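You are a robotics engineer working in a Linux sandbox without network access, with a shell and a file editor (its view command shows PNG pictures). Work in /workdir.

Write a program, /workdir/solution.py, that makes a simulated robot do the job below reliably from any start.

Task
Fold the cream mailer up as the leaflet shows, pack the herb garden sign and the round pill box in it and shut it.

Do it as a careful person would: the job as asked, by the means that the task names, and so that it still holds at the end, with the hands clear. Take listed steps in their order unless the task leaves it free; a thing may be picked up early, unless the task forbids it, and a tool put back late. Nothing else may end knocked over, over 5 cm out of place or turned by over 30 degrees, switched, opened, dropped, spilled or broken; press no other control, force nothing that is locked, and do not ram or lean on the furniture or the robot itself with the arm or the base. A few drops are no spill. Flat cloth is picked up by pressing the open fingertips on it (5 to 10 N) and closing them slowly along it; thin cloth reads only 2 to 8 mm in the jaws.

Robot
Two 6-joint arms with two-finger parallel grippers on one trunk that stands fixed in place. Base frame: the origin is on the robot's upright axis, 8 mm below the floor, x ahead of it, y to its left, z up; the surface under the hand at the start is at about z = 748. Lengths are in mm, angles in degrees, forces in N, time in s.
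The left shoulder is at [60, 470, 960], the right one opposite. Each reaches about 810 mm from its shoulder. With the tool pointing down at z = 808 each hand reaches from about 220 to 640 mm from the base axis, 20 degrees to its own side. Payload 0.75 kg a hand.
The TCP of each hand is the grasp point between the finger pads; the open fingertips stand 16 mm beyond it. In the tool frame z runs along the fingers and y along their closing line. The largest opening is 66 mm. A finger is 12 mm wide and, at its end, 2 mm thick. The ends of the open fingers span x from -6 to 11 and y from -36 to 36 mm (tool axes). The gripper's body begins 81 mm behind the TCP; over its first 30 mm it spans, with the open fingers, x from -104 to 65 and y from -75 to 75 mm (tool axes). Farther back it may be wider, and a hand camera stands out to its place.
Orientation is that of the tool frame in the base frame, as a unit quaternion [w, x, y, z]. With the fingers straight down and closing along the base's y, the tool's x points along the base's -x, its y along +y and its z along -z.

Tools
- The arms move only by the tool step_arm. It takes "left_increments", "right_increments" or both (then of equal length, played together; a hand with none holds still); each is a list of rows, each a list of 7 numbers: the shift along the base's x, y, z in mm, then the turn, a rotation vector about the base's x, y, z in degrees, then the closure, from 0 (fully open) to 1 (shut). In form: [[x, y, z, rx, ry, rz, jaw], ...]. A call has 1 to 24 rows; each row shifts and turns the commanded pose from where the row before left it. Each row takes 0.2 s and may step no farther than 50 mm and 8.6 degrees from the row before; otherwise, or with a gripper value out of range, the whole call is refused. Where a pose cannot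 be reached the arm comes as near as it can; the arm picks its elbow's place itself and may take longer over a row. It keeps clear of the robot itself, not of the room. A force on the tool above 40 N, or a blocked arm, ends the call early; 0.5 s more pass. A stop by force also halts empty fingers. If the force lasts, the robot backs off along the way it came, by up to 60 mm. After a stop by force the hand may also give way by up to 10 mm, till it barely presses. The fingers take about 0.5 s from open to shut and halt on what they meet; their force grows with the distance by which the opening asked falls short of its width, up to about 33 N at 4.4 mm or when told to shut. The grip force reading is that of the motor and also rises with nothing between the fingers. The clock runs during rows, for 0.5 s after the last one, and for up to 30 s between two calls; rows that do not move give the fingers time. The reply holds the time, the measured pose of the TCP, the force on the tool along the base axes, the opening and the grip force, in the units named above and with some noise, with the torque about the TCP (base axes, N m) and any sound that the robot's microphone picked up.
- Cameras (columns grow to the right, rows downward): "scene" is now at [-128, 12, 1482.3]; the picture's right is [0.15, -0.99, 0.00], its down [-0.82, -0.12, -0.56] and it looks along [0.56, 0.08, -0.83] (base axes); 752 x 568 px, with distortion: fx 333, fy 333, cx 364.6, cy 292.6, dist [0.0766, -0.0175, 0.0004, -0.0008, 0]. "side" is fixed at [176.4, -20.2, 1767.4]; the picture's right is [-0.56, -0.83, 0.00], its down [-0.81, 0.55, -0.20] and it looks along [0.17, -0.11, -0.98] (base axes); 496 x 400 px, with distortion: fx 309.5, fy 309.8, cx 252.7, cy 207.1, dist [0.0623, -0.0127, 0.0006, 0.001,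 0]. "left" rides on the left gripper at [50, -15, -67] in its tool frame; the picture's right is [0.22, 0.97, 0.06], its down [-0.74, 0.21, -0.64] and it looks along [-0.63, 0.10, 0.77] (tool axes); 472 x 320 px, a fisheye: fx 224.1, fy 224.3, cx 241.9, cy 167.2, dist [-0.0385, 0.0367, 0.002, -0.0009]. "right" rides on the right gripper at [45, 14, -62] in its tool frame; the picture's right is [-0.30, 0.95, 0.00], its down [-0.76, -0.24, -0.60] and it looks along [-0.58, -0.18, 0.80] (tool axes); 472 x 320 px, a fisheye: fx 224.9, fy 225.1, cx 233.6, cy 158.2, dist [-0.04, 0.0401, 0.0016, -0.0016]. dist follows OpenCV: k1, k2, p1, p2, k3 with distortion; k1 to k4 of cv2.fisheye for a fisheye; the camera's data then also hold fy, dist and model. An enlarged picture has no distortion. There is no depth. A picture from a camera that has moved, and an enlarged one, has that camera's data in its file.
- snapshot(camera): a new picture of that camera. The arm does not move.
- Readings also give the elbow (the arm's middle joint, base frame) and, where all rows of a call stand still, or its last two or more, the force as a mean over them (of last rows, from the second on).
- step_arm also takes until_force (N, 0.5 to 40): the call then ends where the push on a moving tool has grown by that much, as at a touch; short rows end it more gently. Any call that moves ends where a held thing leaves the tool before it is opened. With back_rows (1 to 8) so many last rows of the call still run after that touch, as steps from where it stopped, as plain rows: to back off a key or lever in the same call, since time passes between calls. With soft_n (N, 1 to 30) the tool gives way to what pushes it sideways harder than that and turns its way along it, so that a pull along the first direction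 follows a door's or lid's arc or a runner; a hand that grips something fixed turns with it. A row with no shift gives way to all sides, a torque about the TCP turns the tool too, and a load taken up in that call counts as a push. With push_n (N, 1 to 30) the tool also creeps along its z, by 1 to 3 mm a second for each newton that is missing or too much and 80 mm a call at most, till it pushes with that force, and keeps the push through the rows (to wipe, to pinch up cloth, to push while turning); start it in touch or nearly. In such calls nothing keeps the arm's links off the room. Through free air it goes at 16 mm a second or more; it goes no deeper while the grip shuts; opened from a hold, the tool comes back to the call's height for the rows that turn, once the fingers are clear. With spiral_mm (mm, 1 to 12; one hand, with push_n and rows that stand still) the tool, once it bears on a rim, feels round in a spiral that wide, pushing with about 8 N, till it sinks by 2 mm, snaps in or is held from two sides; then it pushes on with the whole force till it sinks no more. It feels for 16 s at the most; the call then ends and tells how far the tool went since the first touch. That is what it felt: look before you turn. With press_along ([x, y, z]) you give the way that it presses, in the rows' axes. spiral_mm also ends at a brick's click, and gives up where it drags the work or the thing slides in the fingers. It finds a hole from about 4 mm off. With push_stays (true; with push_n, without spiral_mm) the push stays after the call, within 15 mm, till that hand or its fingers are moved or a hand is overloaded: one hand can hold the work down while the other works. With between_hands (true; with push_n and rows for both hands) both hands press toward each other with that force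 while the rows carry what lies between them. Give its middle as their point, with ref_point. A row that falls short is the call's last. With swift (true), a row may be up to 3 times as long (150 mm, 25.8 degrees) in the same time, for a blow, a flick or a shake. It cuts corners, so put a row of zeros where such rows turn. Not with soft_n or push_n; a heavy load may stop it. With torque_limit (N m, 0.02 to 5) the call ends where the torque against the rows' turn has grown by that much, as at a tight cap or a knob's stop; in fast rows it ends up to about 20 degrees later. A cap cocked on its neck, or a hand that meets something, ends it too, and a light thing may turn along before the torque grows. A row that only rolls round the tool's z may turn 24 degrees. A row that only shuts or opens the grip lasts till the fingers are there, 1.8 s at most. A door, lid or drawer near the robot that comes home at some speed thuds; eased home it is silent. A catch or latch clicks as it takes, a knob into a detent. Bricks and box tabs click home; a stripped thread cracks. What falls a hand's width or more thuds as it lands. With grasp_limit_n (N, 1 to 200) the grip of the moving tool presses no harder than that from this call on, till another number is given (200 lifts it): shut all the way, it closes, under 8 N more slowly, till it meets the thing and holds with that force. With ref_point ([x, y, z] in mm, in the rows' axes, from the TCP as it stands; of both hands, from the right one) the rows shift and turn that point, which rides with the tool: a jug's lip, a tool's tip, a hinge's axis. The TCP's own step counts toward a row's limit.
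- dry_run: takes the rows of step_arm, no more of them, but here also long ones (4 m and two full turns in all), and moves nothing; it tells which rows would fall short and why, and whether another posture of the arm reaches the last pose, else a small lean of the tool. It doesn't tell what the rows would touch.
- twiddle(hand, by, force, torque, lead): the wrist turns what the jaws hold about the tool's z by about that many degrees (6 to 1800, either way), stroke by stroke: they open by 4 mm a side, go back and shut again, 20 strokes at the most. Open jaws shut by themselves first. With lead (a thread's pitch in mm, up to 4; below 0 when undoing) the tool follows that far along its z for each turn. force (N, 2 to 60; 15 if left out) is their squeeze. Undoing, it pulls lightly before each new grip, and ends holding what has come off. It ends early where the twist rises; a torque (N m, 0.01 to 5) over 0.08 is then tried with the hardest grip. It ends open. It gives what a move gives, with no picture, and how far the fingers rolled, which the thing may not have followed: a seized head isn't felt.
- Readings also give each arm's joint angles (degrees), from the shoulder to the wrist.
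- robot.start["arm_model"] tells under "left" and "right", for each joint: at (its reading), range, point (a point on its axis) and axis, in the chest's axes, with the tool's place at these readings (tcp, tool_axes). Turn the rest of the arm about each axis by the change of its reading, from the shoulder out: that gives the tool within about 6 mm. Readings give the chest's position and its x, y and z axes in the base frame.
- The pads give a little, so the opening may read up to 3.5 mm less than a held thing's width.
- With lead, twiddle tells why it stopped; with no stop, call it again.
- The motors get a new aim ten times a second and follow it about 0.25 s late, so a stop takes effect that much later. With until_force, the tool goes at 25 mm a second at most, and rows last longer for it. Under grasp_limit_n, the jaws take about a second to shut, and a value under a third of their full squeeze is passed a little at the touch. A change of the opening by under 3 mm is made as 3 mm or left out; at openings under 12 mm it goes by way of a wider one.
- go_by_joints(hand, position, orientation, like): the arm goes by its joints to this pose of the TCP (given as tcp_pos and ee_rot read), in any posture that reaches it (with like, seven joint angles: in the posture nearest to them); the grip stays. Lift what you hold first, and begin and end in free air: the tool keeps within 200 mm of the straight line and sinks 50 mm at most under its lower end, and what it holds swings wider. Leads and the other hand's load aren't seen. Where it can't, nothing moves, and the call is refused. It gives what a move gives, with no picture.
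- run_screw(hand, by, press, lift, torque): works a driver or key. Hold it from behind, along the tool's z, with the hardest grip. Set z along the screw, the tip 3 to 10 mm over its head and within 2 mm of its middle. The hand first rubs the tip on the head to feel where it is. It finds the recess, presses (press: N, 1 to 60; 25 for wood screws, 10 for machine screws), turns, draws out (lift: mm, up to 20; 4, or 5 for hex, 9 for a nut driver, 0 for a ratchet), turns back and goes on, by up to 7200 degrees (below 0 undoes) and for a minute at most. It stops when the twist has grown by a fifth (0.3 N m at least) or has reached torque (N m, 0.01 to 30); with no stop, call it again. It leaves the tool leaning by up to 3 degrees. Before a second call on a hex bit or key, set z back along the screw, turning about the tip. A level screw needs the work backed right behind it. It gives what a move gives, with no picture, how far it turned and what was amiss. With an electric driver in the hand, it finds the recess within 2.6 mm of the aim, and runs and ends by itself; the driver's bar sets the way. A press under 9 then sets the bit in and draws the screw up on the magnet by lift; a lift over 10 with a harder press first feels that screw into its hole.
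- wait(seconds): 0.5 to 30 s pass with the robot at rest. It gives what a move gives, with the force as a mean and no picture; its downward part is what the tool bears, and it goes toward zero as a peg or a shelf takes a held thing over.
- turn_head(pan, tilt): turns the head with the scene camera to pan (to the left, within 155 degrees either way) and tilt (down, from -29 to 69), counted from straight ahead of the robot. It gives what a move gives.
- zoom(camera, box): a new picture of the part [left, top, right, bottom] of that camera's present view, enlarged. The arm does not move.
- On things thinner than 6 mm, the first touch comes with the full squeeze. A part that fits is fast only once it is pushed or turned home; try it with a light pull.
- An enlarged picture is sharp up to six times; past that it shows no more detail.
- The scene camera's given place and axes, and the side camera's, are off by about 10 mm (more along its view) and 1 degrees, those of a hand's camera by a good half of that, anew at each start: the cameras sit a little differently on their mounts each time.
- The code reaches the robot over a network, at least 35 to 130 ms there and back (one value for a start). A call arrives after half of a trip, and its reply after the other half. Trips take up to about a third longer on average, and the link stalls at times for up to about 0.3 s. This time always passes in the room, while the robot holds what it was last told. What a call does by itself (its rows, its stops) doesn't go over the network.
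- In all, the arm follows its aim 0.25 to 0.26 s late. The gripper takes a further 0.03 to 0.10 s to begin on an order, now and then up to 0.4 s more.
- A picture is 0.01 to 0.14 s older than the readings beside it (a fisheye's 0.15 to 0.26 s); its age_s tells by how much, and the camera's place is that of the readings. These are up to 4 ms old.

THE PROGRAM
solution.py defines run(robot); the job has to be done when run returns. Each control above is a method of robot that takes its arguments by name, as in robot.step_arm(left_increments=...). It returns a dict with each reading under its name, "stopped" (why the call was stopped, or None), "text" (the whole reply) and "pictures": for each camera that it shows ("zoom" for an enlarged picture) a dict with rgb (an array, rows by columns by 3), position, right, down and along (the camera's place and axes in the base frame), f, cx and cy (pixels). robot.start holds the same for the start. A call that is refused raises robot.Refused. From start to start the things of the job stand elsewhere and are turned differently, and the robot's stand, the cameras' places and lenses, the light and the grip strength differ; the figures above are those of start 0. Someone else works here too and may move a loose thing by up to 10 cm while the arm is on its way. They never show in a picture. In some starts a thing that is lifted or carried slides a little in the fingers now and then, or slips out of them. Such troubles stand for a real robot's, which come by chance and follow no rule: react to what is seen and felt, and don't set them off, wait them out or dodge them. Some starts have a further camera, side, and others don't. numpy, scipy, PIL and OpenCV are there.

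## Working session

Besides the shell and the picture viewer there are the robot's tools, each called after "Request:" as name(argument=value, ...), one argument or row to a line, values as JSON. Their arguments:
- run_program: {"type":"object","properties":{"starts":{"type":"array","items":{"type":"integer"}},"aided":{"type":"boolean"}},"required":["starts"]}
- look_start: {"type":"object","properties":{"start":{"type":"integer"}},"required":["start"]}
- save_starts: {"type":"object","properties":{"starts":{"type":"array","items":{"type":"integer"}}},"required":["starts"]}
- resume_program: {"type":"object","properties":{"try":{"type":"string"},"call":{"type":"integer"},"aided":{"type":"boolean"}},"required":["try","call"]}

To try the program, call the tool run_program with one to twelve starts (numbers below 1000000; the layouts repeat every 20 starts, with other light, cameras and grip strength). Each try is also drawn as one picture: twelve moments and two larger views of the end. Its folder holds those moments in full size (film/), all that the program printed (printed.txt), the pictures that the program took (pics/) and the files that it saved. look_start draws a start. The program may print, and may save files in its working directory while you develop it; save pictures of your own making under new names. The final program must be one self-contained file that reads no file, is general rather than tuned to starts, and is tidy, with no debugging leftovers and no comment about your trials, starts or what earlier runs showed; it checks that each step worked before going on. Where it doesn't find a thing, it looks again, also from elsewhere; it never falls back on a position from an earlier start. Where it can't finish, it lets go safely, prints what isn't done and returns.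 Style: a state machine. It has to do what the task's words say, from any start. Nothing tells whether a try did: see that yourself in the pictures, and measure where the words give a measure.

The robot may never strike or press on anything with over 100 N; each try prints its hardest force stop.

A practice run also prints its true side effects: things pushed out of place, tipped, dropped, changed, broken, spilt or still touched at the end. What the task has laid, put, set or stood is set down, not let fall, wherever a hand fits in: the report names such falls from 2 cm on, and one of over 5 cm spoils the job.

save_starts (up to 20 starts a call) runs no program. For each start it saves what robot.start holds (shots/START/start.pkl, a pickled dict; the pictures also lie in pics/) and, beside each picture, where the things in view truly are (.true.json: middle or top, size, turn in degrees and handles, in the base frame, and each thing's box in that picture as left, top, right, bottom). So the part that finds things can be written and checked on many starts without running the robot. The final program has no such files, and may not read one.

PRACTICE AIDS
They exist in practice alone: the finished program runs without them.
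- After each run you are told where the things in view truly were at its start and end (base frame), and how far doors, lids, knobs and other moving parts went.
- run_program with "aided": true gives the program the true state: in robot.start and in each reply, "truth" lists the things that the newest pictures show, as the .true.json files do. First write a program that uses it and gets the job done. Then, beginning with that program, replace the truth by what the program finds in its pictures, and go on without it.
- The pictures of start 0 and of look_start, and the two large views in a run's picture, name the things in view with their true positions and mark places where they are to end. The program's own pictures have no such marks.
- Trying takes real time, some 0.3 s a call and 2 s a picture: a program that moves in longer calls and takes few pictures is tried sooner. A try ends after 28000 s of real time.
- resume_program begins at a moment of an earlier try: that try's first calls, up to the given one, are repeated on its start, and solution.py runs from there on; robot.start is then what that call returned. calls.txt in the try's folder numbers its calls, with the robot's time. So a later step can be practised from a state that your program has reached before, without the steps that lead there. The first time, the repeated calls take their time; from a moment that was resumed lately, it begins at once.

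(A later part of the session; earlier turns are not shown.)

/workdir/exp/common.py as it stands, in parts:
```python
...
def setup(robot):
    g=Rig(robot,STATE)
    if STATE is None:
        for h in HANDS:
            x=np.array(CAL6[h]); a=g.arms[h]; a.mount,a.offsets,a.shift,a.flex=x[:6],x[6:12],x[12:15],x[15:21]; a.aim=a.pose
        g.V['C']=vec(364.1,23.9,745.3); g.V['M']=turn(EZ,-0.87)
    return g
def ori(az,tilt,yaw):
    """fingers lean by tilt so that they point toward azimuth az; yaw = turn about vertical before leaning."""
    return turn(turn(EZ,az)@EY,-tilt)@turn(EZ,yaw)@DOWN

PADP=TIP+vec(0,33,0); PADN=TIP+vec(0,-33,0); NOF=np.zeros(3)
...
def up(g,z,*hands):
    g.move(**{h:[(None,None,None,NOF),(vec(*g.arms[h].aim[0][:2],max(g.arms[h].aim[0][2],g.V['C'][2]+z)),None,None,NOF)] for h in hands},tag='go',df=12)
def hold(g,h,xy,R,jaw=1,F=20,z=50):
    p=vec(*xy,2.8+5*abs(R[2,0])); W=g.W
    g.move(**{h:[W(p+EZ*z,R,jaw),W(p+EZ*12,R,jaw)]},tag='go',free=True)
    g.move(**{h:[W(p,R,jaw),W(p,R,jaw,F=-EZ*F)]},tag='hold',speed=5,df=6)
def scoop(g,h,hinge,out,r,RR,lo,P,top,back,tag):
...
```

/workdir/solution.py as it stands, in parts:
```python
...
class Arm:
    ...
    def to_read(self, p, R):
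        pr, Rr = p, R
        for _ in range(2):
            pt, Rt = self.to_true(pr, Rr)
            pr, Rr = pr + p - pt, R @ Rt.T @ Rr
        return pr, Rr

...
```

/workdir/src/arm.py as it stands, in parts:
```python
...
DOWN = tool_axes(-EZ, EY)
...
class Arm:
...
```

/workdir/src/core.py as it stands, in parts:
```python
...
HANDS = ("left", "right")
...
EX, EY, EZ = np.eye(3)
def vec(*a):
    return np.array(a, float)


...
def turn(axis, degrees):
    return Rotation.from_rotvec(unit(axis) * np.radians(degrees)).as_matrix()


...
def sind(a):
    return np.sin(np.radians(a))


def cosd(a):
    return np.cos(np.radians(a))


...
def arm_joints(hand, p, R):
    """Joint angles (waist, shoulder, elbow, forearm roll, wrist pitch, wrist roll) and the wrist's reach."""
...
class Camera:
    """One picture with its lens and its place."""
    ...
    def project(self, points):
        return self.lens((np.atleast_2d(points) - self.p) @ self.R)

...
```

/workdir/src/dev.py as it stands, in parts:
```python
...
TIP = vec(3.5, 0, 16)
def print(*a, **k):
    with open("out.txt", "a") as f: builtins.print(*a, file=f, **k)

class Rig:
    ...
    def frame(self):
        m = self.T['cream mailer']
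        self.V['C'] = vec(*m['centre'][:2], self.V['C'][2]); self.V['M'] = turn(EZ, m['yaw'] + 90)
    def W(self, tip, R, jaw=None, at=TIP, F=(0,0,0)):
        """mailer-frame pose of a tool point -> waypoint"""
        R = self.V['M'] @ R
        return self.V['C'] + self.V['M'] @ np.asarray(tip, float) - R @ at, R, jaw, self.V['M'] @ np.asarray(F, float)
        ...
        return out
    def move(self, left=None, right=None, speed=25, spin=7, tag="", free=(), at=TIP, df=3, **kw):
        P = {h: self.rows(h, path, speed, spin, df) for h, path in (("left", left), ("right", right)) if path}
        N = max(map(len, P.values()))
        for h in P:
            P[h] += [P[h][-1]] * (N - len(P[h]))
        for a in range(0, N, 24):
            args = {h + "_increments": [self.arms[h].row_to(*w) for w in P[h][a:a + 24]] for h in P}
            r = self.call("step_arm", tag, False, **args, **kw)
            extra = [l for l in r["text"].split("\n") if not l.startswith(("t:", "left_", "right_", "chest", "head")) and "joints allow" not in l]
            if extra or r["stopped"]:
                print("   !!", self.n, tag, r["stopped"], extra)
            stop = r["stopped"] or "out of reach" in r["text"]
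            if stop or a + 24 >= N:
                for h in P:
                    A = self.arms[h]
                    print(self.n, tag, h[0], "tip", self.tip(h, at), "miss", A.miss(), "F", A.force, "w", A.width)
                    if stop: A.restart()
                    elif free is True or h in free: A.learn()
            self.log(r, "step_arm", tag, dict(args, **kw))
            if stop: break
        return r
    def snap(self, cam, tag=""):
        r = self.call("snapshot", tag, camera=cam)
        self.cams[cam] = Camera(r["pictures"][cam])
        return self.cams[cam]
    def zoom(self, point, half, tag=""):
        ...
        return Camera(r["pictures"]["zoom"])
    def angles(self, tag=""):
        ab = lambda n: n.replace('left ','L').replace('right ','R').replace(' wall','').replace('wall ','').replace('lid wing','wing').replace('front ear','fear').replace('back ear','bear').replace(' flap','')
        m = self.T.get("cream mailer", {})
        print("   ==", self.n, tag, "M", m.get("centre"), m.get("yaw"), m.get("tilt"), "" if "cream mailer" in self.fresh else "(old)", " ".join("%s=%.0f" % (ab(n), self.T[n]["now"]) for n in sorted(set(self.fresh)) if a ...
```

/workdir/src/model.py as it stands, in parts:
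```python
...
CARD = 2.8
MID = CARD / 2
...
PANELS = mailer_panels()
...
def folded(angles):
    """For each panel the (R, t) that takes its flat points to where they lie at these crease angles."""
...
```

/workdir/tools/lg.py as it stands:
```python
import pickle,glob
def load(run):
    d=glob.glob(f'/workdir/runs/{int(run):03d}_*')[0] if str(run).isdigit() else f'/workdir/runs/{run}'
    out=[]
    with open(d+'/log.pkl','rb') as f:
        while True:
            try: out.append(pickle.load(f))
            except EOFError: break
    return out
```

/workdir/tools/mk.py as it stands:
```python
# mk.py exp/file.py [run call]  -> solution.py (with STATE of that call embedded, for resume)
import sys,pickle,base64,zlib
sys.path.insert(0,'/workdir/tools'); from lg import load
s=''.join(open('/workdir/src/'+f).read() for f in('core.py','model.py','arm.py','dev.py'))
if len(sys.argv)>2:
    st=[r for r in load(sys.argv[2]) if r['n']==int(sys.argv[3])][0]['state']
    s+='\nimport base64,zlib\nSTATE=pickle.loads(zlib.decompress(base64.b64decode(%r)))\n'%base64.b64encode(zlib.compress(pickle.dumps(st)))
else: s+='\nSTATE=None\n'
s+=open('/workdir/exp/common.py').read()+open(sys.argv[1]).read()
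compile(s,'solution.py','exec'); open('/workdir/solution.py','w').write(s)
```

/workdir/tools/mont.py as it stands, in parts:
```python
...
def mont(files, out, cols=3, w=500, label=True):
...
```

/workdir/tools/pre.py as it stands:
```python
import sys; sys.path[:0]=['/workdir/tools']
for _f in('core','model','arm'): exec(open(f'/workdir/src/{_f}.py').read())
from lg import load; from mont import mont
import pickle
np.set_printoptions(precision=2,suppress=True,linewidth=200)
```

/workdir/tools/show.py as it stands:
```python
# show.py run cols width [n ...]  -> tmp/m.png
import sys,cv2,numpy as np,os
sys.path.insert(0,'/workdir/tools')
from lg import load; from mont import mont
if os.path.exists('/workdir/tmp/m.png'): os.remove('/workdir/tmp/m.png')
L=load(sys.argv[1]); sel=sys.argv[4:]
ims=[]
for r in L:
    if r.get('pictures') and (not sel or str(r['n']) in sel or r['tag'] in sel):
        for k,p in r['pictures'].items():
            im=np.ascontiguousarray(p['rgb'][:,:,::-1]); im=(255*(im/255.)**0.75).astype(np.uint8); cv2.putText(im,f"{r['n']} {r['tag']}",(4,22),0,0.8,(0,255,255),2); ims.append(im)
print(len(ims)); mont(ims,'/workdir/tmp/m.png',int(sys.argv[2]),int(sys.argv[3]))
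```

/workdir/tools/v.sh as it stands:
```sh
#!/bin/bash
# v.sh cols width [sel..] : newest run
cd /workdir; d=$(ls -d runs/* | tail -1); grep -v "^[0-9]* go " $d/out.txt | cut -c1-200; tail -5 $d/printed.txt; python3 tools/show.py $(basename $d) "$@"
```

```bash
/workdir/tools/v.sh 5 340
```

```text
26 under r tip [238.8 -62.7  11.3] miss [ 4.9 -4.9 -1.2  0.  -0.5  0.6] F [-7.4 -5.9  2.3] w 0.0
   == 27 under M [396.0, 25.0, 747.0] -92.0 0  back=10 front=1 Louter=1 lid=-0 Rwing=-0 Router=1
28 raise r tip [214.5 -57.3  85.2] miss [ 4.5 -1.4 -4.7  0.4 -0.2  0.5] F [ 7.1  2.7 -3.5] w 0.0
   == 29 raise M [399.0, 27.0, 747.0] -89.0 0  back=29 front=1 Louter=0 lid=5 Rwing=-0
30 raise r tip [154.2 -56.  153.9] miss [ 9.7 -6.3 -1.9  0.2 -0.9  0.5] F [ 6.1  1.4 -2.1] w 0.0
   == 31 raise M [401.0, 29.0, 747.0] -87.0 0  back=56 front=1 lid=10 Rwing=-0
32 raise r tip [ 25.8 -65.5 169.6] miss [ 31.7 -21.5   0.5  -0.2  -3.3   2.7] F [ 6.8 -7.5 -1.2] w 0.0
   == 33 raise M [396.0, 33.0, 747.0] -93.0 0  back=80 Lwing=-2 lid=30 Rwing=-0 tuck=6
   == 35 rest M [396.0, 35.0, 747.0] -94.0 0  back=45 lid=14 Rwing=-0 tuck=2
38 hold l tip [  3.1 176.2   6. ] miss [ 3.1  1.   0.3 -0.4 -0.3 -0.1] F [-1.5  3.  23.2] w 65.7
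39 over r tip [ 57.9 -44.8 179.4] miss [ 3.8 -0.1 -0.7 -0.3 -0.3  0. ] F [ 5.4  3.1 -1.3] w 0.0
   == 40 over M [394.0, 38.0, 760.0] -93.0 6  back=79 Lbear=-2 Lfear=1 Linner=2 Lwing=-1 Louter=2 Ltop=2 lid=20 Rwing=-0 tuck=2
41 over r tip [-52.4 -37.9 131.3] miss [ 2.9  1.8  1.  -0.4 -0.4  0.1] F [ 2.8  3.9 -0.2] w 0.0
   == 42 over M [394.0, 37.0, 747.0] -93.0 0  back=116 Lbear=-2 Lfear=1 Lwing=-1 lid=22 Rwing=-0 tuck=1
43 over r tip [-81.  -38.4  83.9] miss [ 3.5  1.3  3.8 -0.3 -0.6  0.2] F [1.4 0.9 2.1] w 0.0
   == 44 over M [394.0, 37.0, 747.0] -93.0 0  back=135 Lbear=-1 Lfear=1 Lwing=-1 lid=22 Rwing=-0 tuck=1
45 over r tip [-88.3 -37.9  36.1] miss [ 4.4  1.7  4.8 -0.5 -0.6  0.1] F [1.8 1.3 2.8] w 0.0
   == 46 over M [394.0, 37.0, 747.0] -93.0 0  Lbear=-4 Lfear=1 Lwing=-1 lid=46 Rwing=-0 tuck=1
   == 49 rest M [394.0, 37.0, 747.0] -93.0 0  back=74 Lbear=-1 Lfear=1 Lwing=-1 lid=20 Rbear=-1 Rwing=-0 tuck=1
10
```

View /workdir/tmp/m.png

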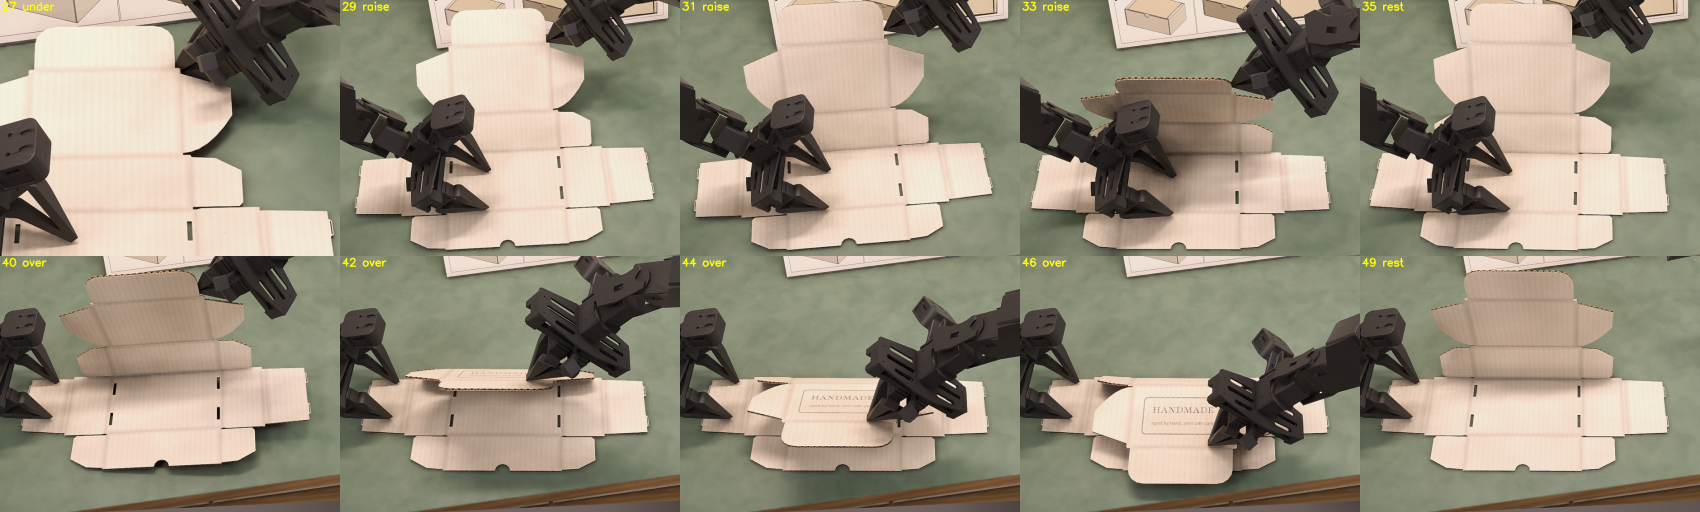

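```bash
cd /workdir && cat > exp/e16.py <<'E'

def run(robot):
    g=setup(robot); W=g.W; g.frame()
    up(g,60,'left')
    hold(g,'left',(30,30),ori(-90,40,0)@turn(EZ,0),1) if 0 else None
    RL=ori(-75,42,-90)
    hold(g,'left',(28,35),RL,1)
    RR=turn(EY,-8)@turn(EZ,90)@DOWN
    g.move(right=[W([-60,-180,120],RR,0,PADP)],tag='go')
    scoop(g,'right',(-54,-30),(-1,0),61,RR,PADP,12,55,25,'front'); g.frame()
    RR=turn(EY,-20)@turn(EX,20)@turn(EZ,90)@DOWN; lo=TIP+vec(0,16.5,0)
    arc=lambda a,r=45:vec(-54-r*cosd(a),-45,1+r*sind(a))
    g.move(right=[W([-125,-45,40],RR,.5,lo),W([-120,-45,16],RR,.5,lo)],tag='go',at=lo,speed=10)
    a0=15
    for a1,F in ((60,0),(100,0),(135,0),(150,2),(165,8)):
        g.move(right=[W(arc(a),RR,.5,lo,F=F*vec(sind(a),0,cosd(a))) for a in np.linspace(a0,a1,5)[1:]],tag='over',speed=12,at=lo); a0=a1
        g.zoom([-40,0,30],120,'over')
    g.move(right=[W(arc(a),RR,.5,lo) for a in np.linspace(160,55,8)]+[W([-90,-45,110],RR,.5,lo)],tag='go',speed=15,at=lo)
    g.zoom([-40,0,30],120,'rest')
E
python3 tools/mk.py exp/e16.py 18 49
```

```text
(no output)
```

Request:
resume_program(
  try="018_start6",
  call=49,
  aided=true,
)

```text
start 6: the program ran to its end; ended at 109 s after 24 calls; force stops 0; side effects: om is still touched; picture: runs/019_start6/film.png
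truly, at the start (base frame, mm): cream mailer middle [364.0, 24.0, 747.0], turned -91.0 degrees; herb garden sign middle [541.0, -395.0, 753.0], turned -17.0 degrees; cream mailer inside top [368.0, 24.0, 748.0], turned -91.0 degrees; round pill box middle [308.0, 338.0, 753.0], turned 50.0 degrees; cream mailer left wall top middle [366.0, 177.0, 747.0], turned to 0.0 degrees (shut 90.0, open 0.0); cream mailer left outer wall middle [366.0, 143.0, 747.0], turned to -0.0 degrees (shut 90.0, open 0.0); cream mailer left inner wall middle [367.0, 210.0, 747.0], turned to 0.0 degrees (shut 90.0, open 0.0); cream mailer left back ear middle [449.0, 131.0, 747.0], turned to 0.0 degrees (shut 90.0, open 0.0); cream mailer left front ear middle [283.0, 134.0, 747.0], turned to -0.0 degrees (shut 90.0, open 0.0); cream mailer left lid wing middle [533.0, 121.0, 747.0], turned to 0.0 degrees (shut 90.0, open 0.0); cream mailer back wall middle [449.0, 23.0, 747.0], turned to -0.0 degrees (shut 90.0, open 0.0); cream mailer front wall middle [280.0, 25.0, 747.0], turned to 0.0 degrees (shut 90.0, open 0.0); cream mailer lid middle [532.0, 21.0, 747.0], turned to -0.0 degrees (shut 90.0, open 0.0); cream mailer right front ear middle [279.0, -84.0, 747.0], turned to -0.0 degrees (shut 90.0, open 0.0); cream mailer right outer wall middle [362.0, -95.0, 747.0], turned to -0.0 degrees (shut 90.0, open 0.0); cream mailer right wall top middle [362.0, -129.0, 747.0], turned to 0.0 degrees (shut 90.0, open 0.0)
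truly, at the end (base frame, mm): cream mailer middle [390.0, 12.0, 747.0], turned -97.0 degrees; herb garden sign middle [541.0, -395.0, 753.0], turned -17.0 degrees; cream mailer inside top [394.0, 12.0, 748.0], turned -97.0 degrees; round pill box middle [308.0, 338.0, 753.0], turned 50.0 degrees; cream mailer left outer wall middle [405.0, 130.0, 747.0], turned to 0.5 degrees (shut 90.0, open 0.0); cream mailer left back ear middle [482.0, 110.0, 761.0], turned to -1.0 degrees (shut 90.0, open 0.0); cream mailer left wall top middle [409.0, 164.0, 747.0], turned to -0.3 degrees (shut 90.0, open 0.0); cream mailer back wall middle [469.0, 2.0, 763.0], turned to 31.4 degrees (shut 90.0, open 0.0); cream mailer left lid wing middle [514.0, 96.0, 831.0], turned to -0.6 degrees (shut 90.0, open 0.0); cream mailer left front ear middle [321.0, 131.0, 747.0], turned to 0.6 degrees (shut 90.0, open 0.0); cream mailer left inner wall middle [413.0, 197.0, 747.0], turned to 0.3 degrees (shut 90.0, open 0.0); cream mailer lid middle [501.0, -2.0, 830.0], turned to 51.5 degrees (shut 90.0, open 0.0); cream mailer front wall middle [306.0, 23.0, 747.0], turned to -0.0 degrees (shut 90.0, open 0.0); cream mailer right front ear middle [294.0, -85.0, 747.0], turned to 0.1 degrees (shut 90.0, open 0.0); cream mailer right outer wall middle [375.0, -106.0, 747.0], turned to 0.0 degrees (shut 90.0, open 0.0); cream mailer tuck flap middle [511.0, -3.0, 909.0], turned to 1.4 degrees (shut 90.0, open 0.0)
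truly, parts that move: cream mailer left wall top turns from 90 (shut) to 0 (open) degrees: 0 at the start, -0.3 to 2.1 on the way, -0.3 at the end; cream mailer left outer wall turns from 90 (shut) to 0 (open) degrees: -0 at the start, -0 to 3.5 on the way, 0.5 at the end; cream mailer left inner wall turns from 90 (shut) to 0 (open) degrees: 0 at the start, 0 to 1.5 on the way, 0.3 at the end; cream mailer left back ear turns from 90 (shut) to 0 (open) degrees: 0 at the start, -4.1 to 0 on the way, -1 at the end; cream mailer left front ear turns from 90 (shut) to 0 (open) degrees: -0 at the start, -0 to 1.4 on the way, 0.6 at the end; cream mailer left lid wing turns from 90 (shut) to 0 (open) degrees: 0 at the start, -1.5 to 14.1 on the way, -0.6 at the end; cream mailer back wall turns from 90 (shut) to 0 (open) degrees: -0 at the start, -0 to 135.1 on the way, 31.4 at the end; cream mailer front wall turns from 90 (shut) to 0 (open) degrees: 0 at the start, 0 to 1.2 on the way, -0 at the end
```

```bash
/workdir/tools/v.sh 4 400
```

```text
52 hold l tip [30.7 33.7  6.5] miss [ 2.5 -1.4  0.5 -0.4 -0.1  0.1] F [ 1.4  0.  20.9] w 0.0
56 push l tip [63.3 36.  12.3] miss [ 2.8 -1.5  0.5 -0.2  0.  -0.2] F [ 8.9 -1.5 19.8] w 0.0
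56 push r tip [-123.   -27.3    3.3] miss [-7.7  3.7  2.  -0.5  0.3 -0.9] F [-18.2  -8.8  10. ] w 66.0
57 lift r tip [-63.7 -47.5  37.9] miss [ 24.3 -19.1 -13.    0.4   2.2   1.6] F [-4.9 -4.5 -0.6] w 65.5
   == 58 front lift M [390.0, 12.0, 747.0] -97.0 0  back=31 Lbear=-1 Lfear=1 Lwing=-1 Louter=0 lid=52 Rbear=-1
   == 60 front free M [390.0, 12.0, 747.0] -97.0 0  back=31 Lbear=-1 Lfear=1 Lwing=-1 Louter=0 lid=52
62 over r tip [-77.4 -45.4  36.9] miss [-1.  -0.2 -3.   0.1  0.3 -0. ] F [-0.4  0.8 -1.9] w 32.5
   == 63 over M [390.0, 12.0, 747.0] -97.0 0  back=31 Lbear=-1 Lfear=1 Lwing=-1 Louter=0 lid=52
64 over r tip [-46.6 -45.3  44.3] miss [-0.4 -0.3 -1.  -0.   0.3  0.2] F [-2.6 -3.3  1. ] w 32.5
   == 65 over M [390.0, 12.0, 747.0] -97.0 0  back=31 Lbear=-1 Lfear=1 Lwing=-1 Louter=0 lid=52
66 over r tip [-22.3 -45.8  32.3] miss [-0.1 -0.7 -0.6 -0.3  0.3  0.1] F [-2.9 -3.2  0.5] w 32.5
   == 67 over M [390.0, 12.0, 747.0] -97.0 0  back=31 Lbear=-1 Lfear=1 Lwing=-1 Louter=0 Rbear=-1
68 over r tip [-13.1 -47.2  21.2] miss [ 1.7 -2.2 -2.3 -0.   0.7  0.1] F [-2.  -2.7  0.8] w 32.5
   == 69 over M [390.0, 12.0, 747.0] -97.0 0  back=31 Lbear=-1 Lfear=1 Lwing=-1 Louter=0 Rbear=-1
70 over r tip [ -5.2 -53.9   5.3] miss [ 4.4 -9.2 -7.4 -0.2  1.4  0.5] F [-2.5 -3.4  4.1] w 32.5
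   == 71 over M [390.0, 12.0, 747.0] -97.0 0  back=31 Lbear=-1 Lfear=1 Lwing=-1 Louter=0 Rbear=-1
   == 73 rest M [390.0, 12.0, 747.0] -97.0 0  back=31 Lbear=-1 Lfear=1 Lwing=-1 Louter=0 lid=52 tuck=1
8
```

View /workdir/tmp/m.png

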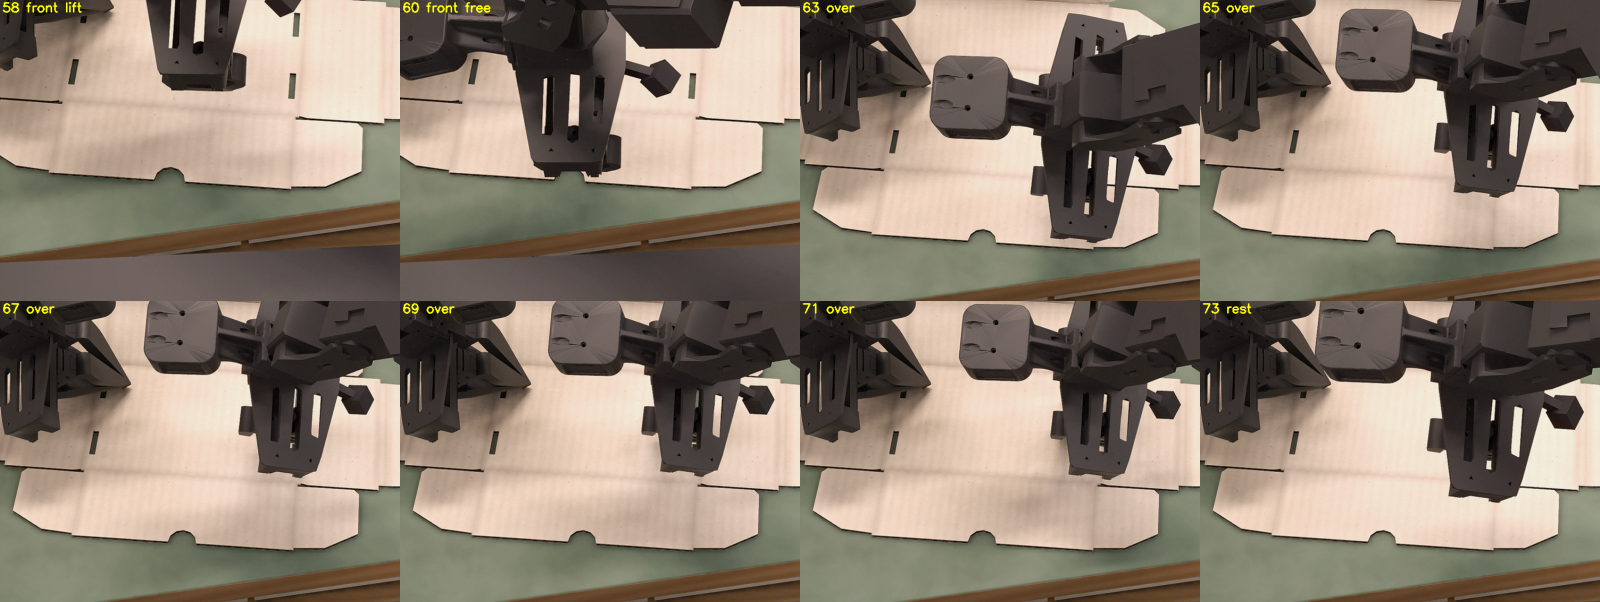

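```bash
cd /workdir && cat runs/019*/out.txt | head -8 | cut -c1-150; cat > src/geom.py <<'E'

# dev only: collision model
def _box(x,y,z): return np.array([(a,b,c) for c in z for a in x for b in y],float)
def hand_parts(hand,width):
    P={}
    for s in (1,-1):
        w=width/2
        sec=lambda z,x0,x1,t:[(x,s*y,z) for x in (x0,x1) for y in (w,w+t)]
        n='+' if s>0 else '-'
        P['tip'+n]=np.array(sec(16,-1,9,2.5)+sec(-14,-12,17.5,14),float)
        P['fing'+n]=np.array(sec(-14,-12,17.5,14)+sec(-40,-22,25,23),float)
        P['root'+n]=np.array(sec(-40,-27,29,24)+sec(-78,-27,29,24),float)
    P['rail']=_box((-21,30),(-76,76),(-78,-107))
    P['body']=_box((-35,30),(-28,28),(-107,-200))
    P['arm']=_box((-75,-20),(-15,15),(-110,-140))
    P['d405']=_box((-120,-70),(-22,22),(-93,-140))
    c=vec(50,-15,-67) if hand=='left' else vec(45,14,-62)
    P['cube']=_box((-10,22),(-16,16),(6,-26))+c
    return P
def _fill(b,step=5):
    n=[max(2,int(np.linalg.norm(b[7]-b[7-k])/step)+1) for k in (4,2,1)]
    u,v,w=[a.ravel() for a in np.meshgrid(*[np.linspace(0,1,k) for k in n],indexing='ij')]
    keep=(u%1==0)|(v%1==0)|(w%1==0); u,v,w=u[keep,None],v[keep,None],w[keep,None]
    return sum(b[4*i+2*j+k]*(u if i else 1-u)*(v if j else 1-v)*(w if k else 1-w) for i in (0,1) for j in (0,1) for k in (0,1))
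_HP={}
def hand_points(hand,p,R,width):
    k=(hand,round(width))
    if k not in _HP:
        P={n:_fill(b) for n,b in hand_parts(hand,width).items()}
        _HP[k]=(np.vstack(list(P.values())),np.array([n for n,v in P.items() for _ in v]))
    pts,names=_HP[k]
    return pts@R.T+p,names
def _sdf(o):
    im=np.zeros((560,560),np.uint8); cv2.fillPoly(im,[np.int32(np.round((o+280)*8))],1,shift=3)
    return cv2.distanceTransform(1-im,cv2.DIST_L2,5)
_SDF={n:_sdf(v[3]) for n,v in PANELS.items()}
def clearance(hand,p,R,width,C,M,angles,skip=()):
    """{thing:(mm,hand part)}"""
    pts,names=hand_points(hand,p,R,width); q=(pts-C)@M; out={}
    def put(n,d): i=np.argmin(d); out[n]=(round(float(d[i])),str(names[i]))
    for n,(Rp,t) in folded(angles).items():
        if n in skip: continue
        if abs(Rp[2,2])>0.9995 and abs((Rp@vec(*PANELS[n][3].mean(0),MID)+t)[2])<4: continue
        l=(q-t)@Rp; ij=np.clip(np.round(l[:,:2]+280).astype(int),0,559)
        put(n,np.hypot(_SDF[n][ij[:,1],ij[:,0]],np.maximum(abs(l[:,2]-MID)-MID,0)))
    put('table',np.where(np.char.startswith(names,'tip'),99,q[:,2]-CARD))
    put('slab',np.where((pts[:,0]<165)&(pts[:,2]<833),-1,np.hypot(np.maximum(pts[:,0]-165,0),np.maximum(pts[:,2]-833,0))))
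    return out
def hands_gap(a,b):
    from scipy.spatial import cKDTree
    pa,na=hand_points('left',*a); pb,nb=hand_points('right',*b)
    d,j=cKDTree(pb[::3]).query(pa[::3]); i=np.argmin(d)
    return round(float(d[i])),str(na[::3][i])+'/'+str(nb[::3][j[i]])
def joint_trouble(hand,p,R):
    q,reach=arm_joints(hand,p,R); t=[]
    if reach>590: t.append('reach %d'%reach)
    if q[1]>66: t.append('shoulder %d'%q[1])
    if not 14<q[4]<121: t.append('pitch %d'%q[4])
    if abs(q[3])>168: t.append('forearm %d'%q[3])
    if abs(q[5])>168: t.append('roll %d'%q[5])
    return t
def true_angles(T):
    A={}
    for n,t in T.items():
        if 'now' in t: A[n.replace('lid wing','wing').replace('wall top','top').replace(' wall','').replace(' flap','')]=t['now']
    return A
E
sed -i "s/'arm.py','dev.py'/'arm.py','geom.py','dev.py'/" tools/mk.py; sed -i "s/'model','arm')/'model','arm','geom')/" tools/pre.py
cat > tmp/ov.py <<'E'
exec(open('/workdir/tools/pre.py').read())
ims=[]
for run,n in ((18,40),(18,33),(17,21)):
    r=[r for r in load(run) if r['n']==n][0]; c=Camera(r['pictures']['zoom']); im=np.ascontiguousarray((255*(c.rgb[:,:,::-1]/255.)**0.55).astype(np.uint8))
    st=r['state']; m=st['T']['cream mailer']; C=vec(*m['centre'][:2],745.3); M=turn(EZ,m['yaw']+90)
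    for h in HANDS:
        a=Arm(h,st['reading']); a.__dict__.update(st[h]); p,R=a.pose
        for nm,b in hand_parts(h,a.width).items():
            u=c.project(b@R.T+p)
            for i in range(8):
                for k in (1,2,4):
                    if not i&k: cv2.line(im,tuple(np.int32(u[i])),tuple(np.int32(u[i|k])),(0,255,255),1)
    for nm,(Rp,t) in folded(true_angles(st['T'])).items():
        o=PANELS[nm][3]; u=c.project((np.c_[o,np.full(len(o),CARD)]@Rp.T+t)@M.T+C); cv2.polylines(im,[np.int32(u)],True,(255,0,0),1)
    ims.append(im)
mont(ims,'/workdir/tmp/m.png',3,640)
E
python3 tmp/ov.py
```

```text
50 go l tip [  2.6 175.7  42.6] miss [-2.3  2.7 -2.3  0.4 -0.  -0.6] F [ 2.8 -0.9 -2.3] w 65.5
51 go l tip [32.4 34.5 22.1] miss [ 4.1 -0.6  4.  -0.8 -0.4  0.3] F [-0.5  1.6  5.4] w 0.0
52 hold l tip [30.7 33.7  6.5] miss [ 2.5 -1.4  0.5 -0.4 -0.1  0.1] F [ 1.4  0.  20.9] w 0.0
53 go r tip [ -26.7 -176.9  124.3] miss [ 1.   3.  -0.3 -0.5 -0.1  0.3] F [ 2.3  3.4 -1. ] w 65.5
54 go r tip [-124.6  -27.2   14.1] miss [ 0.5  2.6  1.1 -0.1 -0.3  0.1] F [0.1 0.6 1. ] w 65.5
55 go r tip [-123.7  -28.5    2.6] miss [-8.5  2.5  1.4 -0.3  0.4 -0.9] F [-6.5 -8.5  8. ] w 66.0
56 push l tip [63.3 36.  12.3] miss [ 2.8 -1.5  0.5 -0.2  0.  -0.2] F [ 8.9 -1.5 19.8] w 0.0
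56 push r tip [-123.   -27.3    3.3] miss [-7.7  3.7  2.  -0.5  0.3 -0.9] F [-18.2  -8.8  10. ] w 66.0
```

View /workdir/tmp/m.png

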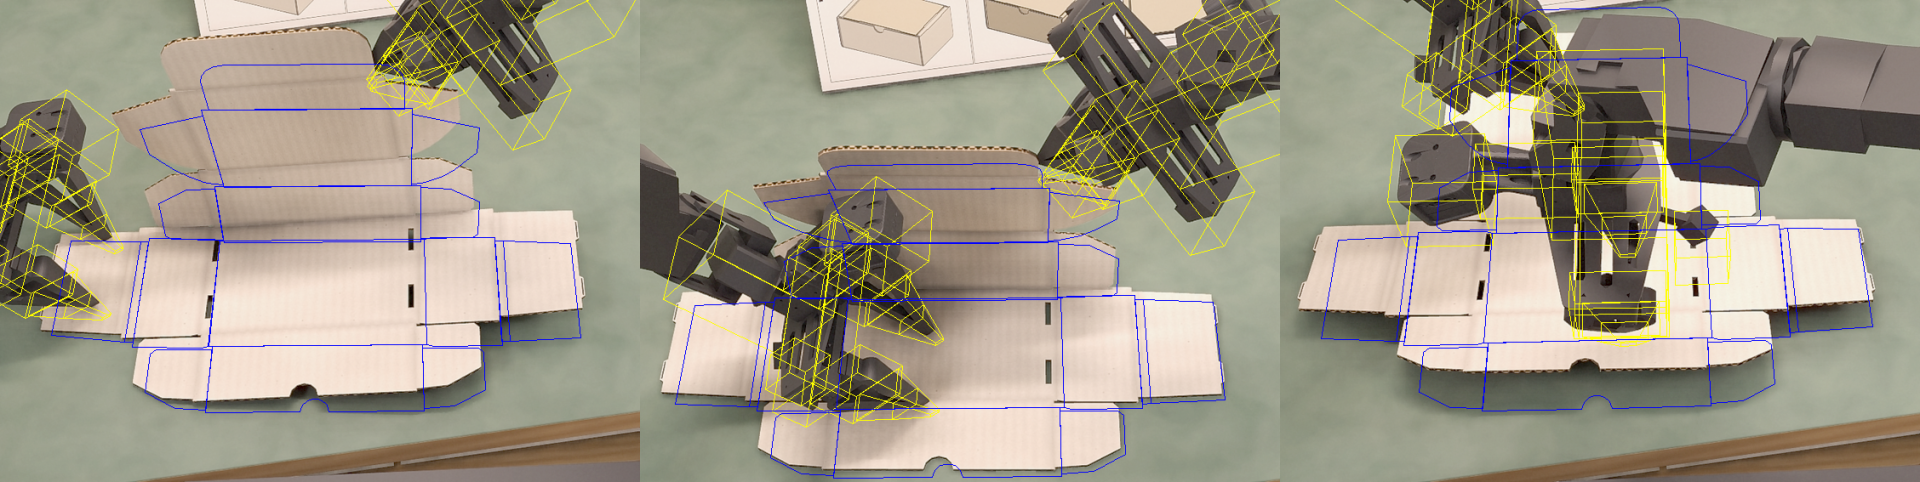

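```bash
cd /workdir && python3 - <<'E'
s=open('src/dev.py').read()
s=s.replace('''        for a in range(0, N, 24):
''','''        self.check(P, N, tag, skip)
        for a in range(0, N, 24):
''').replace("df=3, **kw","df=3, skip=(), **kw")
s=s.replace('''    def snap(self''','''    def expect(self, **a):
        for k, v in a.items():
            k = k.replace('_', ' ')
            k = [n for n in self.T if list(true_angles({n: {'now': 0}})) == [k]] or [k]
            self.T[k[0]] = dict(now=v)
    def check(self, P, N, tag, skip):
        worst = {}; A = true_angles(self.T); jt = set()
        skip = set(skip)
        for n, v in PANELS.items():
            if v[0] in skip: skip.add(n)
        for i in list(range(N - 1, -1, -2)):
            S = {}
            for h in HANDS:
                p, R, j = P[h][i][:3] if h in P else (*self.arms[h].aim, self.arms[h].jaw)
                S[h] = (p, R, 66 * (1 - j))
                for n, (d, part) in clearance(h, *S[h], self.V['C'], self.V['M'], A, skip).items():
                    if d < (8 if n == 'slab' else 5) and d < worst.get(h[0] + ':' + n, (99,))[0]: worst[h[0] + ':' + n] = (d, part, i)
                for t in joint_trouble(h, p, R): worst.setdefault(h[0] + ':' + t.split()[0], (t, i))
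            d, part = hands_gap(S['left'], S['right'])
            if d < 15 and d < worst.get('hands', (99,))[0]: worst['hands'] = (d, part, i)
        if worst: print("   ??", self.n + 1, tag, N, " ".join("%s%s" % (k, str(v).replace("'", "").replace(", ", ",")) for k, v in worst.items()))
    def snap(self''')
s=s.replace('''    def angles(self, tag=""):
''','''    def angles(self, tag=""):
        if not self.fresh: return
''')
open('src/dev.py','w').write(s)
E
cat > tools/pv.py <<'E'
# offline preview of solution.py (no physics)
import os,sys,pickle,numpy as np
os.chdir('/workdir/tmp')
if os.path.exists('out.txt'): os.remove('out.txt')
G={}; exec(open('/workdir/solution.py').read(),G)
start=pickle.load(open('/workdir/shots/6/start.pkl','rb'))
G['Rig'].log=lambda *a:None
class Fake:
    start=start
    def step_arm(s,**k):
        r=dict(text='',stopped=None)
        for h,a in RIG[0].arms.items():
            p,R=a.to_read(*a.aim); q=G['Rotation'].from_matrix(R).as_quat()
            r.update({h+'_tcp_pos':p,h+'_ee_rot':[q[3],*q[:3]],h+'_contact_force':[0,0,0],h+'_grip_width':66*(1-a.jaw)})
        return r
    def zoom(s,**k): return dict(pictures={'zoom':start['pictures']['scene']})
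    def snapshot(s,camera): return dict(pictures=start['pictures'])
    def wait(s,**k): return {}
RIG=[]; su=G['setup']
G['setup']=lambda r:(RIG.append(su(r)),RIG[0])[1]
G['run'](Fake())
print(''.join(l for l in open('out.txt') if '??' in l))
E
python3 tools/mk.py exp/e16.py 18 49; python3 tools/pv.py
cat > exp/e16.py <<'E'

def run(robot):
    g=setup(robot); W=g.W; g.frame()
    up(g,60,'left')
    g.move(right=[W([-125,-30,80],g.V['M'].T@g.arms['right'].aim[1],0,PADP)],tag='go')
    hold(g,'left',(32,25),ori(-90,42,-90),1)
    g.zoom([-40,0,30],120,'held'); g.frame()
    RR=turn(EY,-8)@turn(EZ,90)@DOWN
    scoop(g,'right',(-54,-30),(-1,0),61,RR,PADP,12,55,25,'front'); g.frame(); g.expect(front=25)
    RR=turn(EY,-18)@turn(EX,20)@turn(EZ,90)@DOWN; lo=TIP+vec(0,16.5,0)
    arc=lambda a,r=45:vec(-54-r*cosd(a),-45,1+r*sind(a))
    g.move(right=[W([-122,-45,40],RR,.5,lo),W([-118,-45,16],RR,.5,lo)],tag='go',at=lo,speed=10)
    a0=15
    for a1,F in ((60,0),(100,0),(135,0),(150,2),(165,8)):
        g.move(right=[W(arc(a),RR,.5,lo,F=F*vec(sind(a),0,cosd(a))) for a in np.linspace(a0,a1,5)[1:]],tag='over',speed=12,at=lo,skip=['front']); a0=a1
        g.zoom([-40,0,30],120,'over')
    g.move(right=[W(arc(a),RR,.5,lo) for a in np.linspace(160,55,8)]+[W([-90,-45,110],RR,.5,lo)],tag='go',speed=15,at=lo,skip=['front'])
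    g.zoom([-40,0,30],120,'rest')
E
python3 tools/mk.py exp/e16.py 17 24; python3 tools/pv.py
```

```text
   ?? 51 go 8 l:lid(4,rail,7) l:left wing(0,rail,7)
   ?? 52 hold 7 l:lid(4,rail,6) l:left wing(0,rail,6)
   ?? 53 go 15 l:lid(4,rail,14) l:left wing(0,rail,14)
   ?? 54 go 10 l:lid(4,rail,9) l:left wing(0,rail,9)
   ?? 55 go 6 l:lid(4,rail,5) l:left wing(0,rail,5)
   ?? 56 push 4 l:lid(4,rail,3) l:left wing(0,rail,3)
   ?? 57 lift 7 l:lid(4,rail,6) l:left wing(0,rail,6) hands(14,d405/root-,6)
   ?? 59 go 7 l:lid(4,rail,6) l:left wing(0,rail,6)
   ?? 61 go 7 l:lid(4,rail,6) l:left wing(0,rail,6)
   ?? 62 over 6 l:lid(4,rail,5) l:left wing(0,rail,5)
   ?? 64 over 4 l:lid(4,rail,3) l:left wing(0,rail,3)
   ?? 66 over 4 l:lid(4,rail,3) l:left wing(0,rail,3)
   ?? 68 over 4 l:lid(4,rail,3) l:left wing(0,rail,3) hands(10,d405/d405,3)
   ?? 70 over 6 l:lid(4,rail,5) l:left wing(0,rail,5) hands(4,d405/d405,5)
   ?? 72 go 15 l:lid(4,rail,14) l:left wing(0,rail,14) hands(4,d405/d405,0)
```

Request:
resume_program(
  try="017_start6",
  call=24,
  aided=true,
)

```text
start 6: the program ran to its end; ended at 67 s after 25 calls; force stops 0; side effects: om is still touched; picture: runs/020_start6/film.png
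truly, at the start (base frame, mm): cream mailer middle [364.0, 24.0, 747.0], turned -91.0 degrees; herb garden sign middle [541.0, -395.0, 753.0], turned -17.0 degrees; cream mailer inside top [368.0, 24.0, 748.0], turned -91.0 degrees; round pill box middle [308.0, 338.0, 753.0], turned 50.0 degrees; cream mailer left wall top middle [366.0, 177.0, 747.0], turned to 0.0 degrees (shut 90.0, open 0.0); cream mailer left outer wall middle [366.0, 143.0, 747.0], turned to -0.0 degrees (shut 90.0, open 0.0); cream mailer left inner wall middle [367.0, 210.0, 747.0], turned to 0.0 degrees (shut 90.0, open 0.0); cream mailer left back ear middle [449.0, 131.0, 747.0], turned to 0.0 degrees (shut 90.0, open 0.0); cream mailer left front ear middle [283.0, 134.0, 747.0], turned to -0.0 degrees (shut 90.0, open 0.0); cream mailer left lid wing middle [533.0, 121.0, 747.0], turned to 0.0 degrees (shut 90.0, open 0.0); cream mailer back wall middle [449.0, 23.0, 747.0], turned to -0.0 degrees (shut 90.0, open 0.0); cream mailer front wall middle [280.0, 25.0, 747.0], turned to 0.0 degrees (shut 90.0, open 0.0); cream mailer lid middle [532.0, 21.0, 747.0], turned to -0.0 degrees (shut 90.0, open 0.0); cream mailer right front ear middle [279.0, -84.0, 747.0], turned to -0.0 degrees (shut 90.0, open 0.0); cream mailer right outer wall middle [362.0, -95.0, 747.0], turned to -0.0 degrees (shut 90.0, open 0.0); cream mailer right wall top middle [362.0, -129.0, 747.0], turned to 0.0 degrees (shut 90.0, open 0.0)
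truly, at the end (base frame, mm): cream mailer middle [406.0, 23.0, 747.0], turned -87.0 degrees; herb garden sign middle [541.0, -395.0, 753.0], turned -17.0 degrees; cream mailer inside top [410.0, 23.0, 748.0], turned -87.0 degrees; round pill box middle [308.0, 338.0, 753.0], turned 50.0 degrees; cream mailer back wall middle [490.0, 27.0, 753.0], turned to 12.6 degrees (shut 90.0, open 0.0); cream mailer left outer wall middle [399.0, 142.0, 747.0], turned to 0.1 degrees (shut 90.0, open 0.0); cream mailer left back ear middle [482.0, 136.0, 753.0], turned to 0.0 degrees (shut 90.0, open 0.0); cream mailer front wall middle [323.0, 18.0, 753.0], turned to 13.0 degrees (shut 90.0, open 0.0); cream mailer left wall top middle [398.0, 175.0, 747.0], turned to 0.1 degrees (shut 90.0, open 0.0); cream mailer left front ear middle [318.0, 127.0, 753.0], turned to 0.0 degrees (shut 90.0, open 0.0); cream mailer lid middle [571.0, 32.0, 771.0], turned to -0.3 degrees (shut 90.0, open 0.0); cream mailer right front ear middle [330.0, -90.0, 753.0], turned to 0.0 degrees (shut 90.0, open 0.0); cream mailer left lid wing middle [565.0, 131.0, 771.0], turned to 0.1 degrees (shut 90.0, open 0.0); cream mailer right back ear middle [494.0, -81.0, 753.0], turned to 0.0 degrees (shut 90.0, open 0.0); cream mailer left inner wall middle [396.0, 209.0, 747.0], turned to 0.0 degrees (shut 90.0, open 0.0); cream mailer right outer wall middle [413.0, -96.0, 747.0], turned to 0.1 degrees (shut 90.0, open 0.0)
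truly, parts that move: cream mailer left wall top turns from 90 (shut) to 0 (open) degrees: 0 at the start, 0 to 0.1 on the way, 0.1 at the end; cream mailer left outer wall turns from 90 (shut) to 0 (open) degrees: -0 at the start, -0 to 0.7 on the way, 0.1 at the end; cream mailer left inner wall turns from 90 (shut) to 0 (open) degrees: 0 at the start, 0 to 0 on the way, 0 at the end; cream mailer left back ear turns from 90 (shut) to 0 (open) degrees: 0 at the start, 0 to 0 on the way, 0 at the end; cream mailer left front ear turns from 90 (shut) to 0 (open) degrees: -0 at the start, -0 to -0 on the way, 0 at the end; cream mailer left lid wing turns from 90 (shut) to 0 (open) degrees: 0 at the start, 0 to 0.1 on the way, 0.1 at the end; cream mailer back wall turns from 90 (shut) to 0 (open) degrees: -0 at the start, -0 to 12.6 on the way, 12.6 at the end; cream mailer front wall turns from 90 (shut) to 0 (open) degrees: 0 at the start, 0 to 34.5 on the way, 13 at the end
```

```bash
/workdir/tools/v.sh 5 320
```

```text
28 hold l tip [34.9 25.5  5.9] miss [ 2.9  0.5 -0.3 -0.1 -0.2  0.4] F [-0.5  2.2 20.6] w 0.0
   == 29 held M [396.0, 25.0, 747.0] -92.0 0  back=12 front=1 Louter=1 Router=0
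32 push l tip [68.1 25.3  6. ] miss [ 3.1  0.4 -0.3 -0.1 -0.2  0.3] F [ 2.3  4.1 21.7] w 0.0
32 push r tip [-112.8  -30.6    0.8] miss [ 2.3 -0.6 -0.3 -0.2  0.1 -0. ] F [-16.8  -7.6   6.1] w 66.0
33 lift r tip [-91.1 -40.3  33.9] miss [ -2.1  -9.5 -17.7  -1.    2.2  -0.1] F [-12.6  -5.8   2.1] w 66.0
   == 34 front lift M [406.0, 23.0, 747.0] -87.0 0  back=13 front=34
   ?? 35 go 7 r:front(0,tip+,2)
   == 36 front free M [406.0, 23.0, 747.0] -87.0 0  back=13 front=13
38 over r tip [-75.9 -46.6  39. ] miss [ 0.7 -1.7 -1.   0.1  0.3  0.4] F [-0.1 -0.5 -1.5] w 32.5
   == 39 over M [406.0, 23.0, 747.0] -87.0 0  back=13 front=13
40 over r tip [-45.6 -47.9  44.8] miss [ 0.7 -2.9 -0.5 -0.   0.1  0.2] F [-1.7 -3.1  0.4] w 32.5
   == 41 over M [406.0, 23.0, 747.0] -87.0 0  back=13 front=13
42 over r tip [-20.8 -45.9  33.1] miss [ 1.4 -0.8  0.3  0.   0.2  0. ] F [-2.  -2.9  0.2] w 32.5
   == 43 over M [406.0, 23.0, 747.0] -87.0 0  back=13 front=13
44 over r tip [-13.4 -48.2  21.4] miss [ 1.8 -3.2 -2.1  0.1  0.3  0.5] F [-2.2 -3.1  1.1] w 32.5
   == 45 over M [406.0, 23.0, 747.0] -87.0 0  back=13 front=13
46 over r tip [ -6.7 -55.8   5.9] miss [  4.6 -10.4  -6.8  -0.3   0.9   0.6] F [-5.  -5.9  6.1] w 32.7
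   == 47 over M [406.0, 23.0, 747.0] -87.0 0  back=13 front=13
   == 49 rest M [406.0, 23.0, 747.0] -87.0 0  back=13 front=13
9
```

```bash
cd /workdir && cat > exp/e17.py <<'E'

def run(robot):
    g=setup(robot); W=g.W; g.frame()
    RR=turn(EY,-22)@turn(EX,10)@turn(EZ,90)@DOWN; lo=TIP+vec(0,16.5,0)
    arc=lambda a,r=48:vec(-54-r*cosd(a),-45,2+r*sind(a))
    g.move(right=[W([-122,-45,40],RR,.5,lo),W([-120,-45,3],RR,.5,lo)],tag='go',at=lo,speed=10)
    g.move(right=[W(arc(a,r),RR,.5,lo) for a,r in ((0,56),(8,53),(16,50),(24,48))],tag='under',at=lo,speed=5,skip=['front'])
    g.zoom([-40,0,30],120,'over')
    a0=24
    for a1,F in ((60,0),(100,0),(135,0),(150,2),(165,6)):
        RR=turn(EY,-22)@turn(EX,20)@turn(EZ,90)@DOWN
        g.move(right=[W(arc(a),RR,.5,lo,F=F*vec(sind(a),0,cosd(a))) for a in np.linspace(a0,a1,5)[1:]],tag='over',speed=12,at=lo,skip=['front']); a0=a1
        g.zoom([-40,0,30],120,'over')
    g.move(right=[W(arc(a),RR,.5,lo) for a in np.linspace(160,55,8)]+[W([-90,-45,110],RR,.5,lo)],tag='go',speed=15,at=lo,skip=['front'])
    g.zoom([-40,0,30],120,'rest')
E
python3 tools/mk.py exp/e17.py 20 36; python3 tools/pv.py
```

```text
   ?? 37 go 8 r:front(3,tip-,7)
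```

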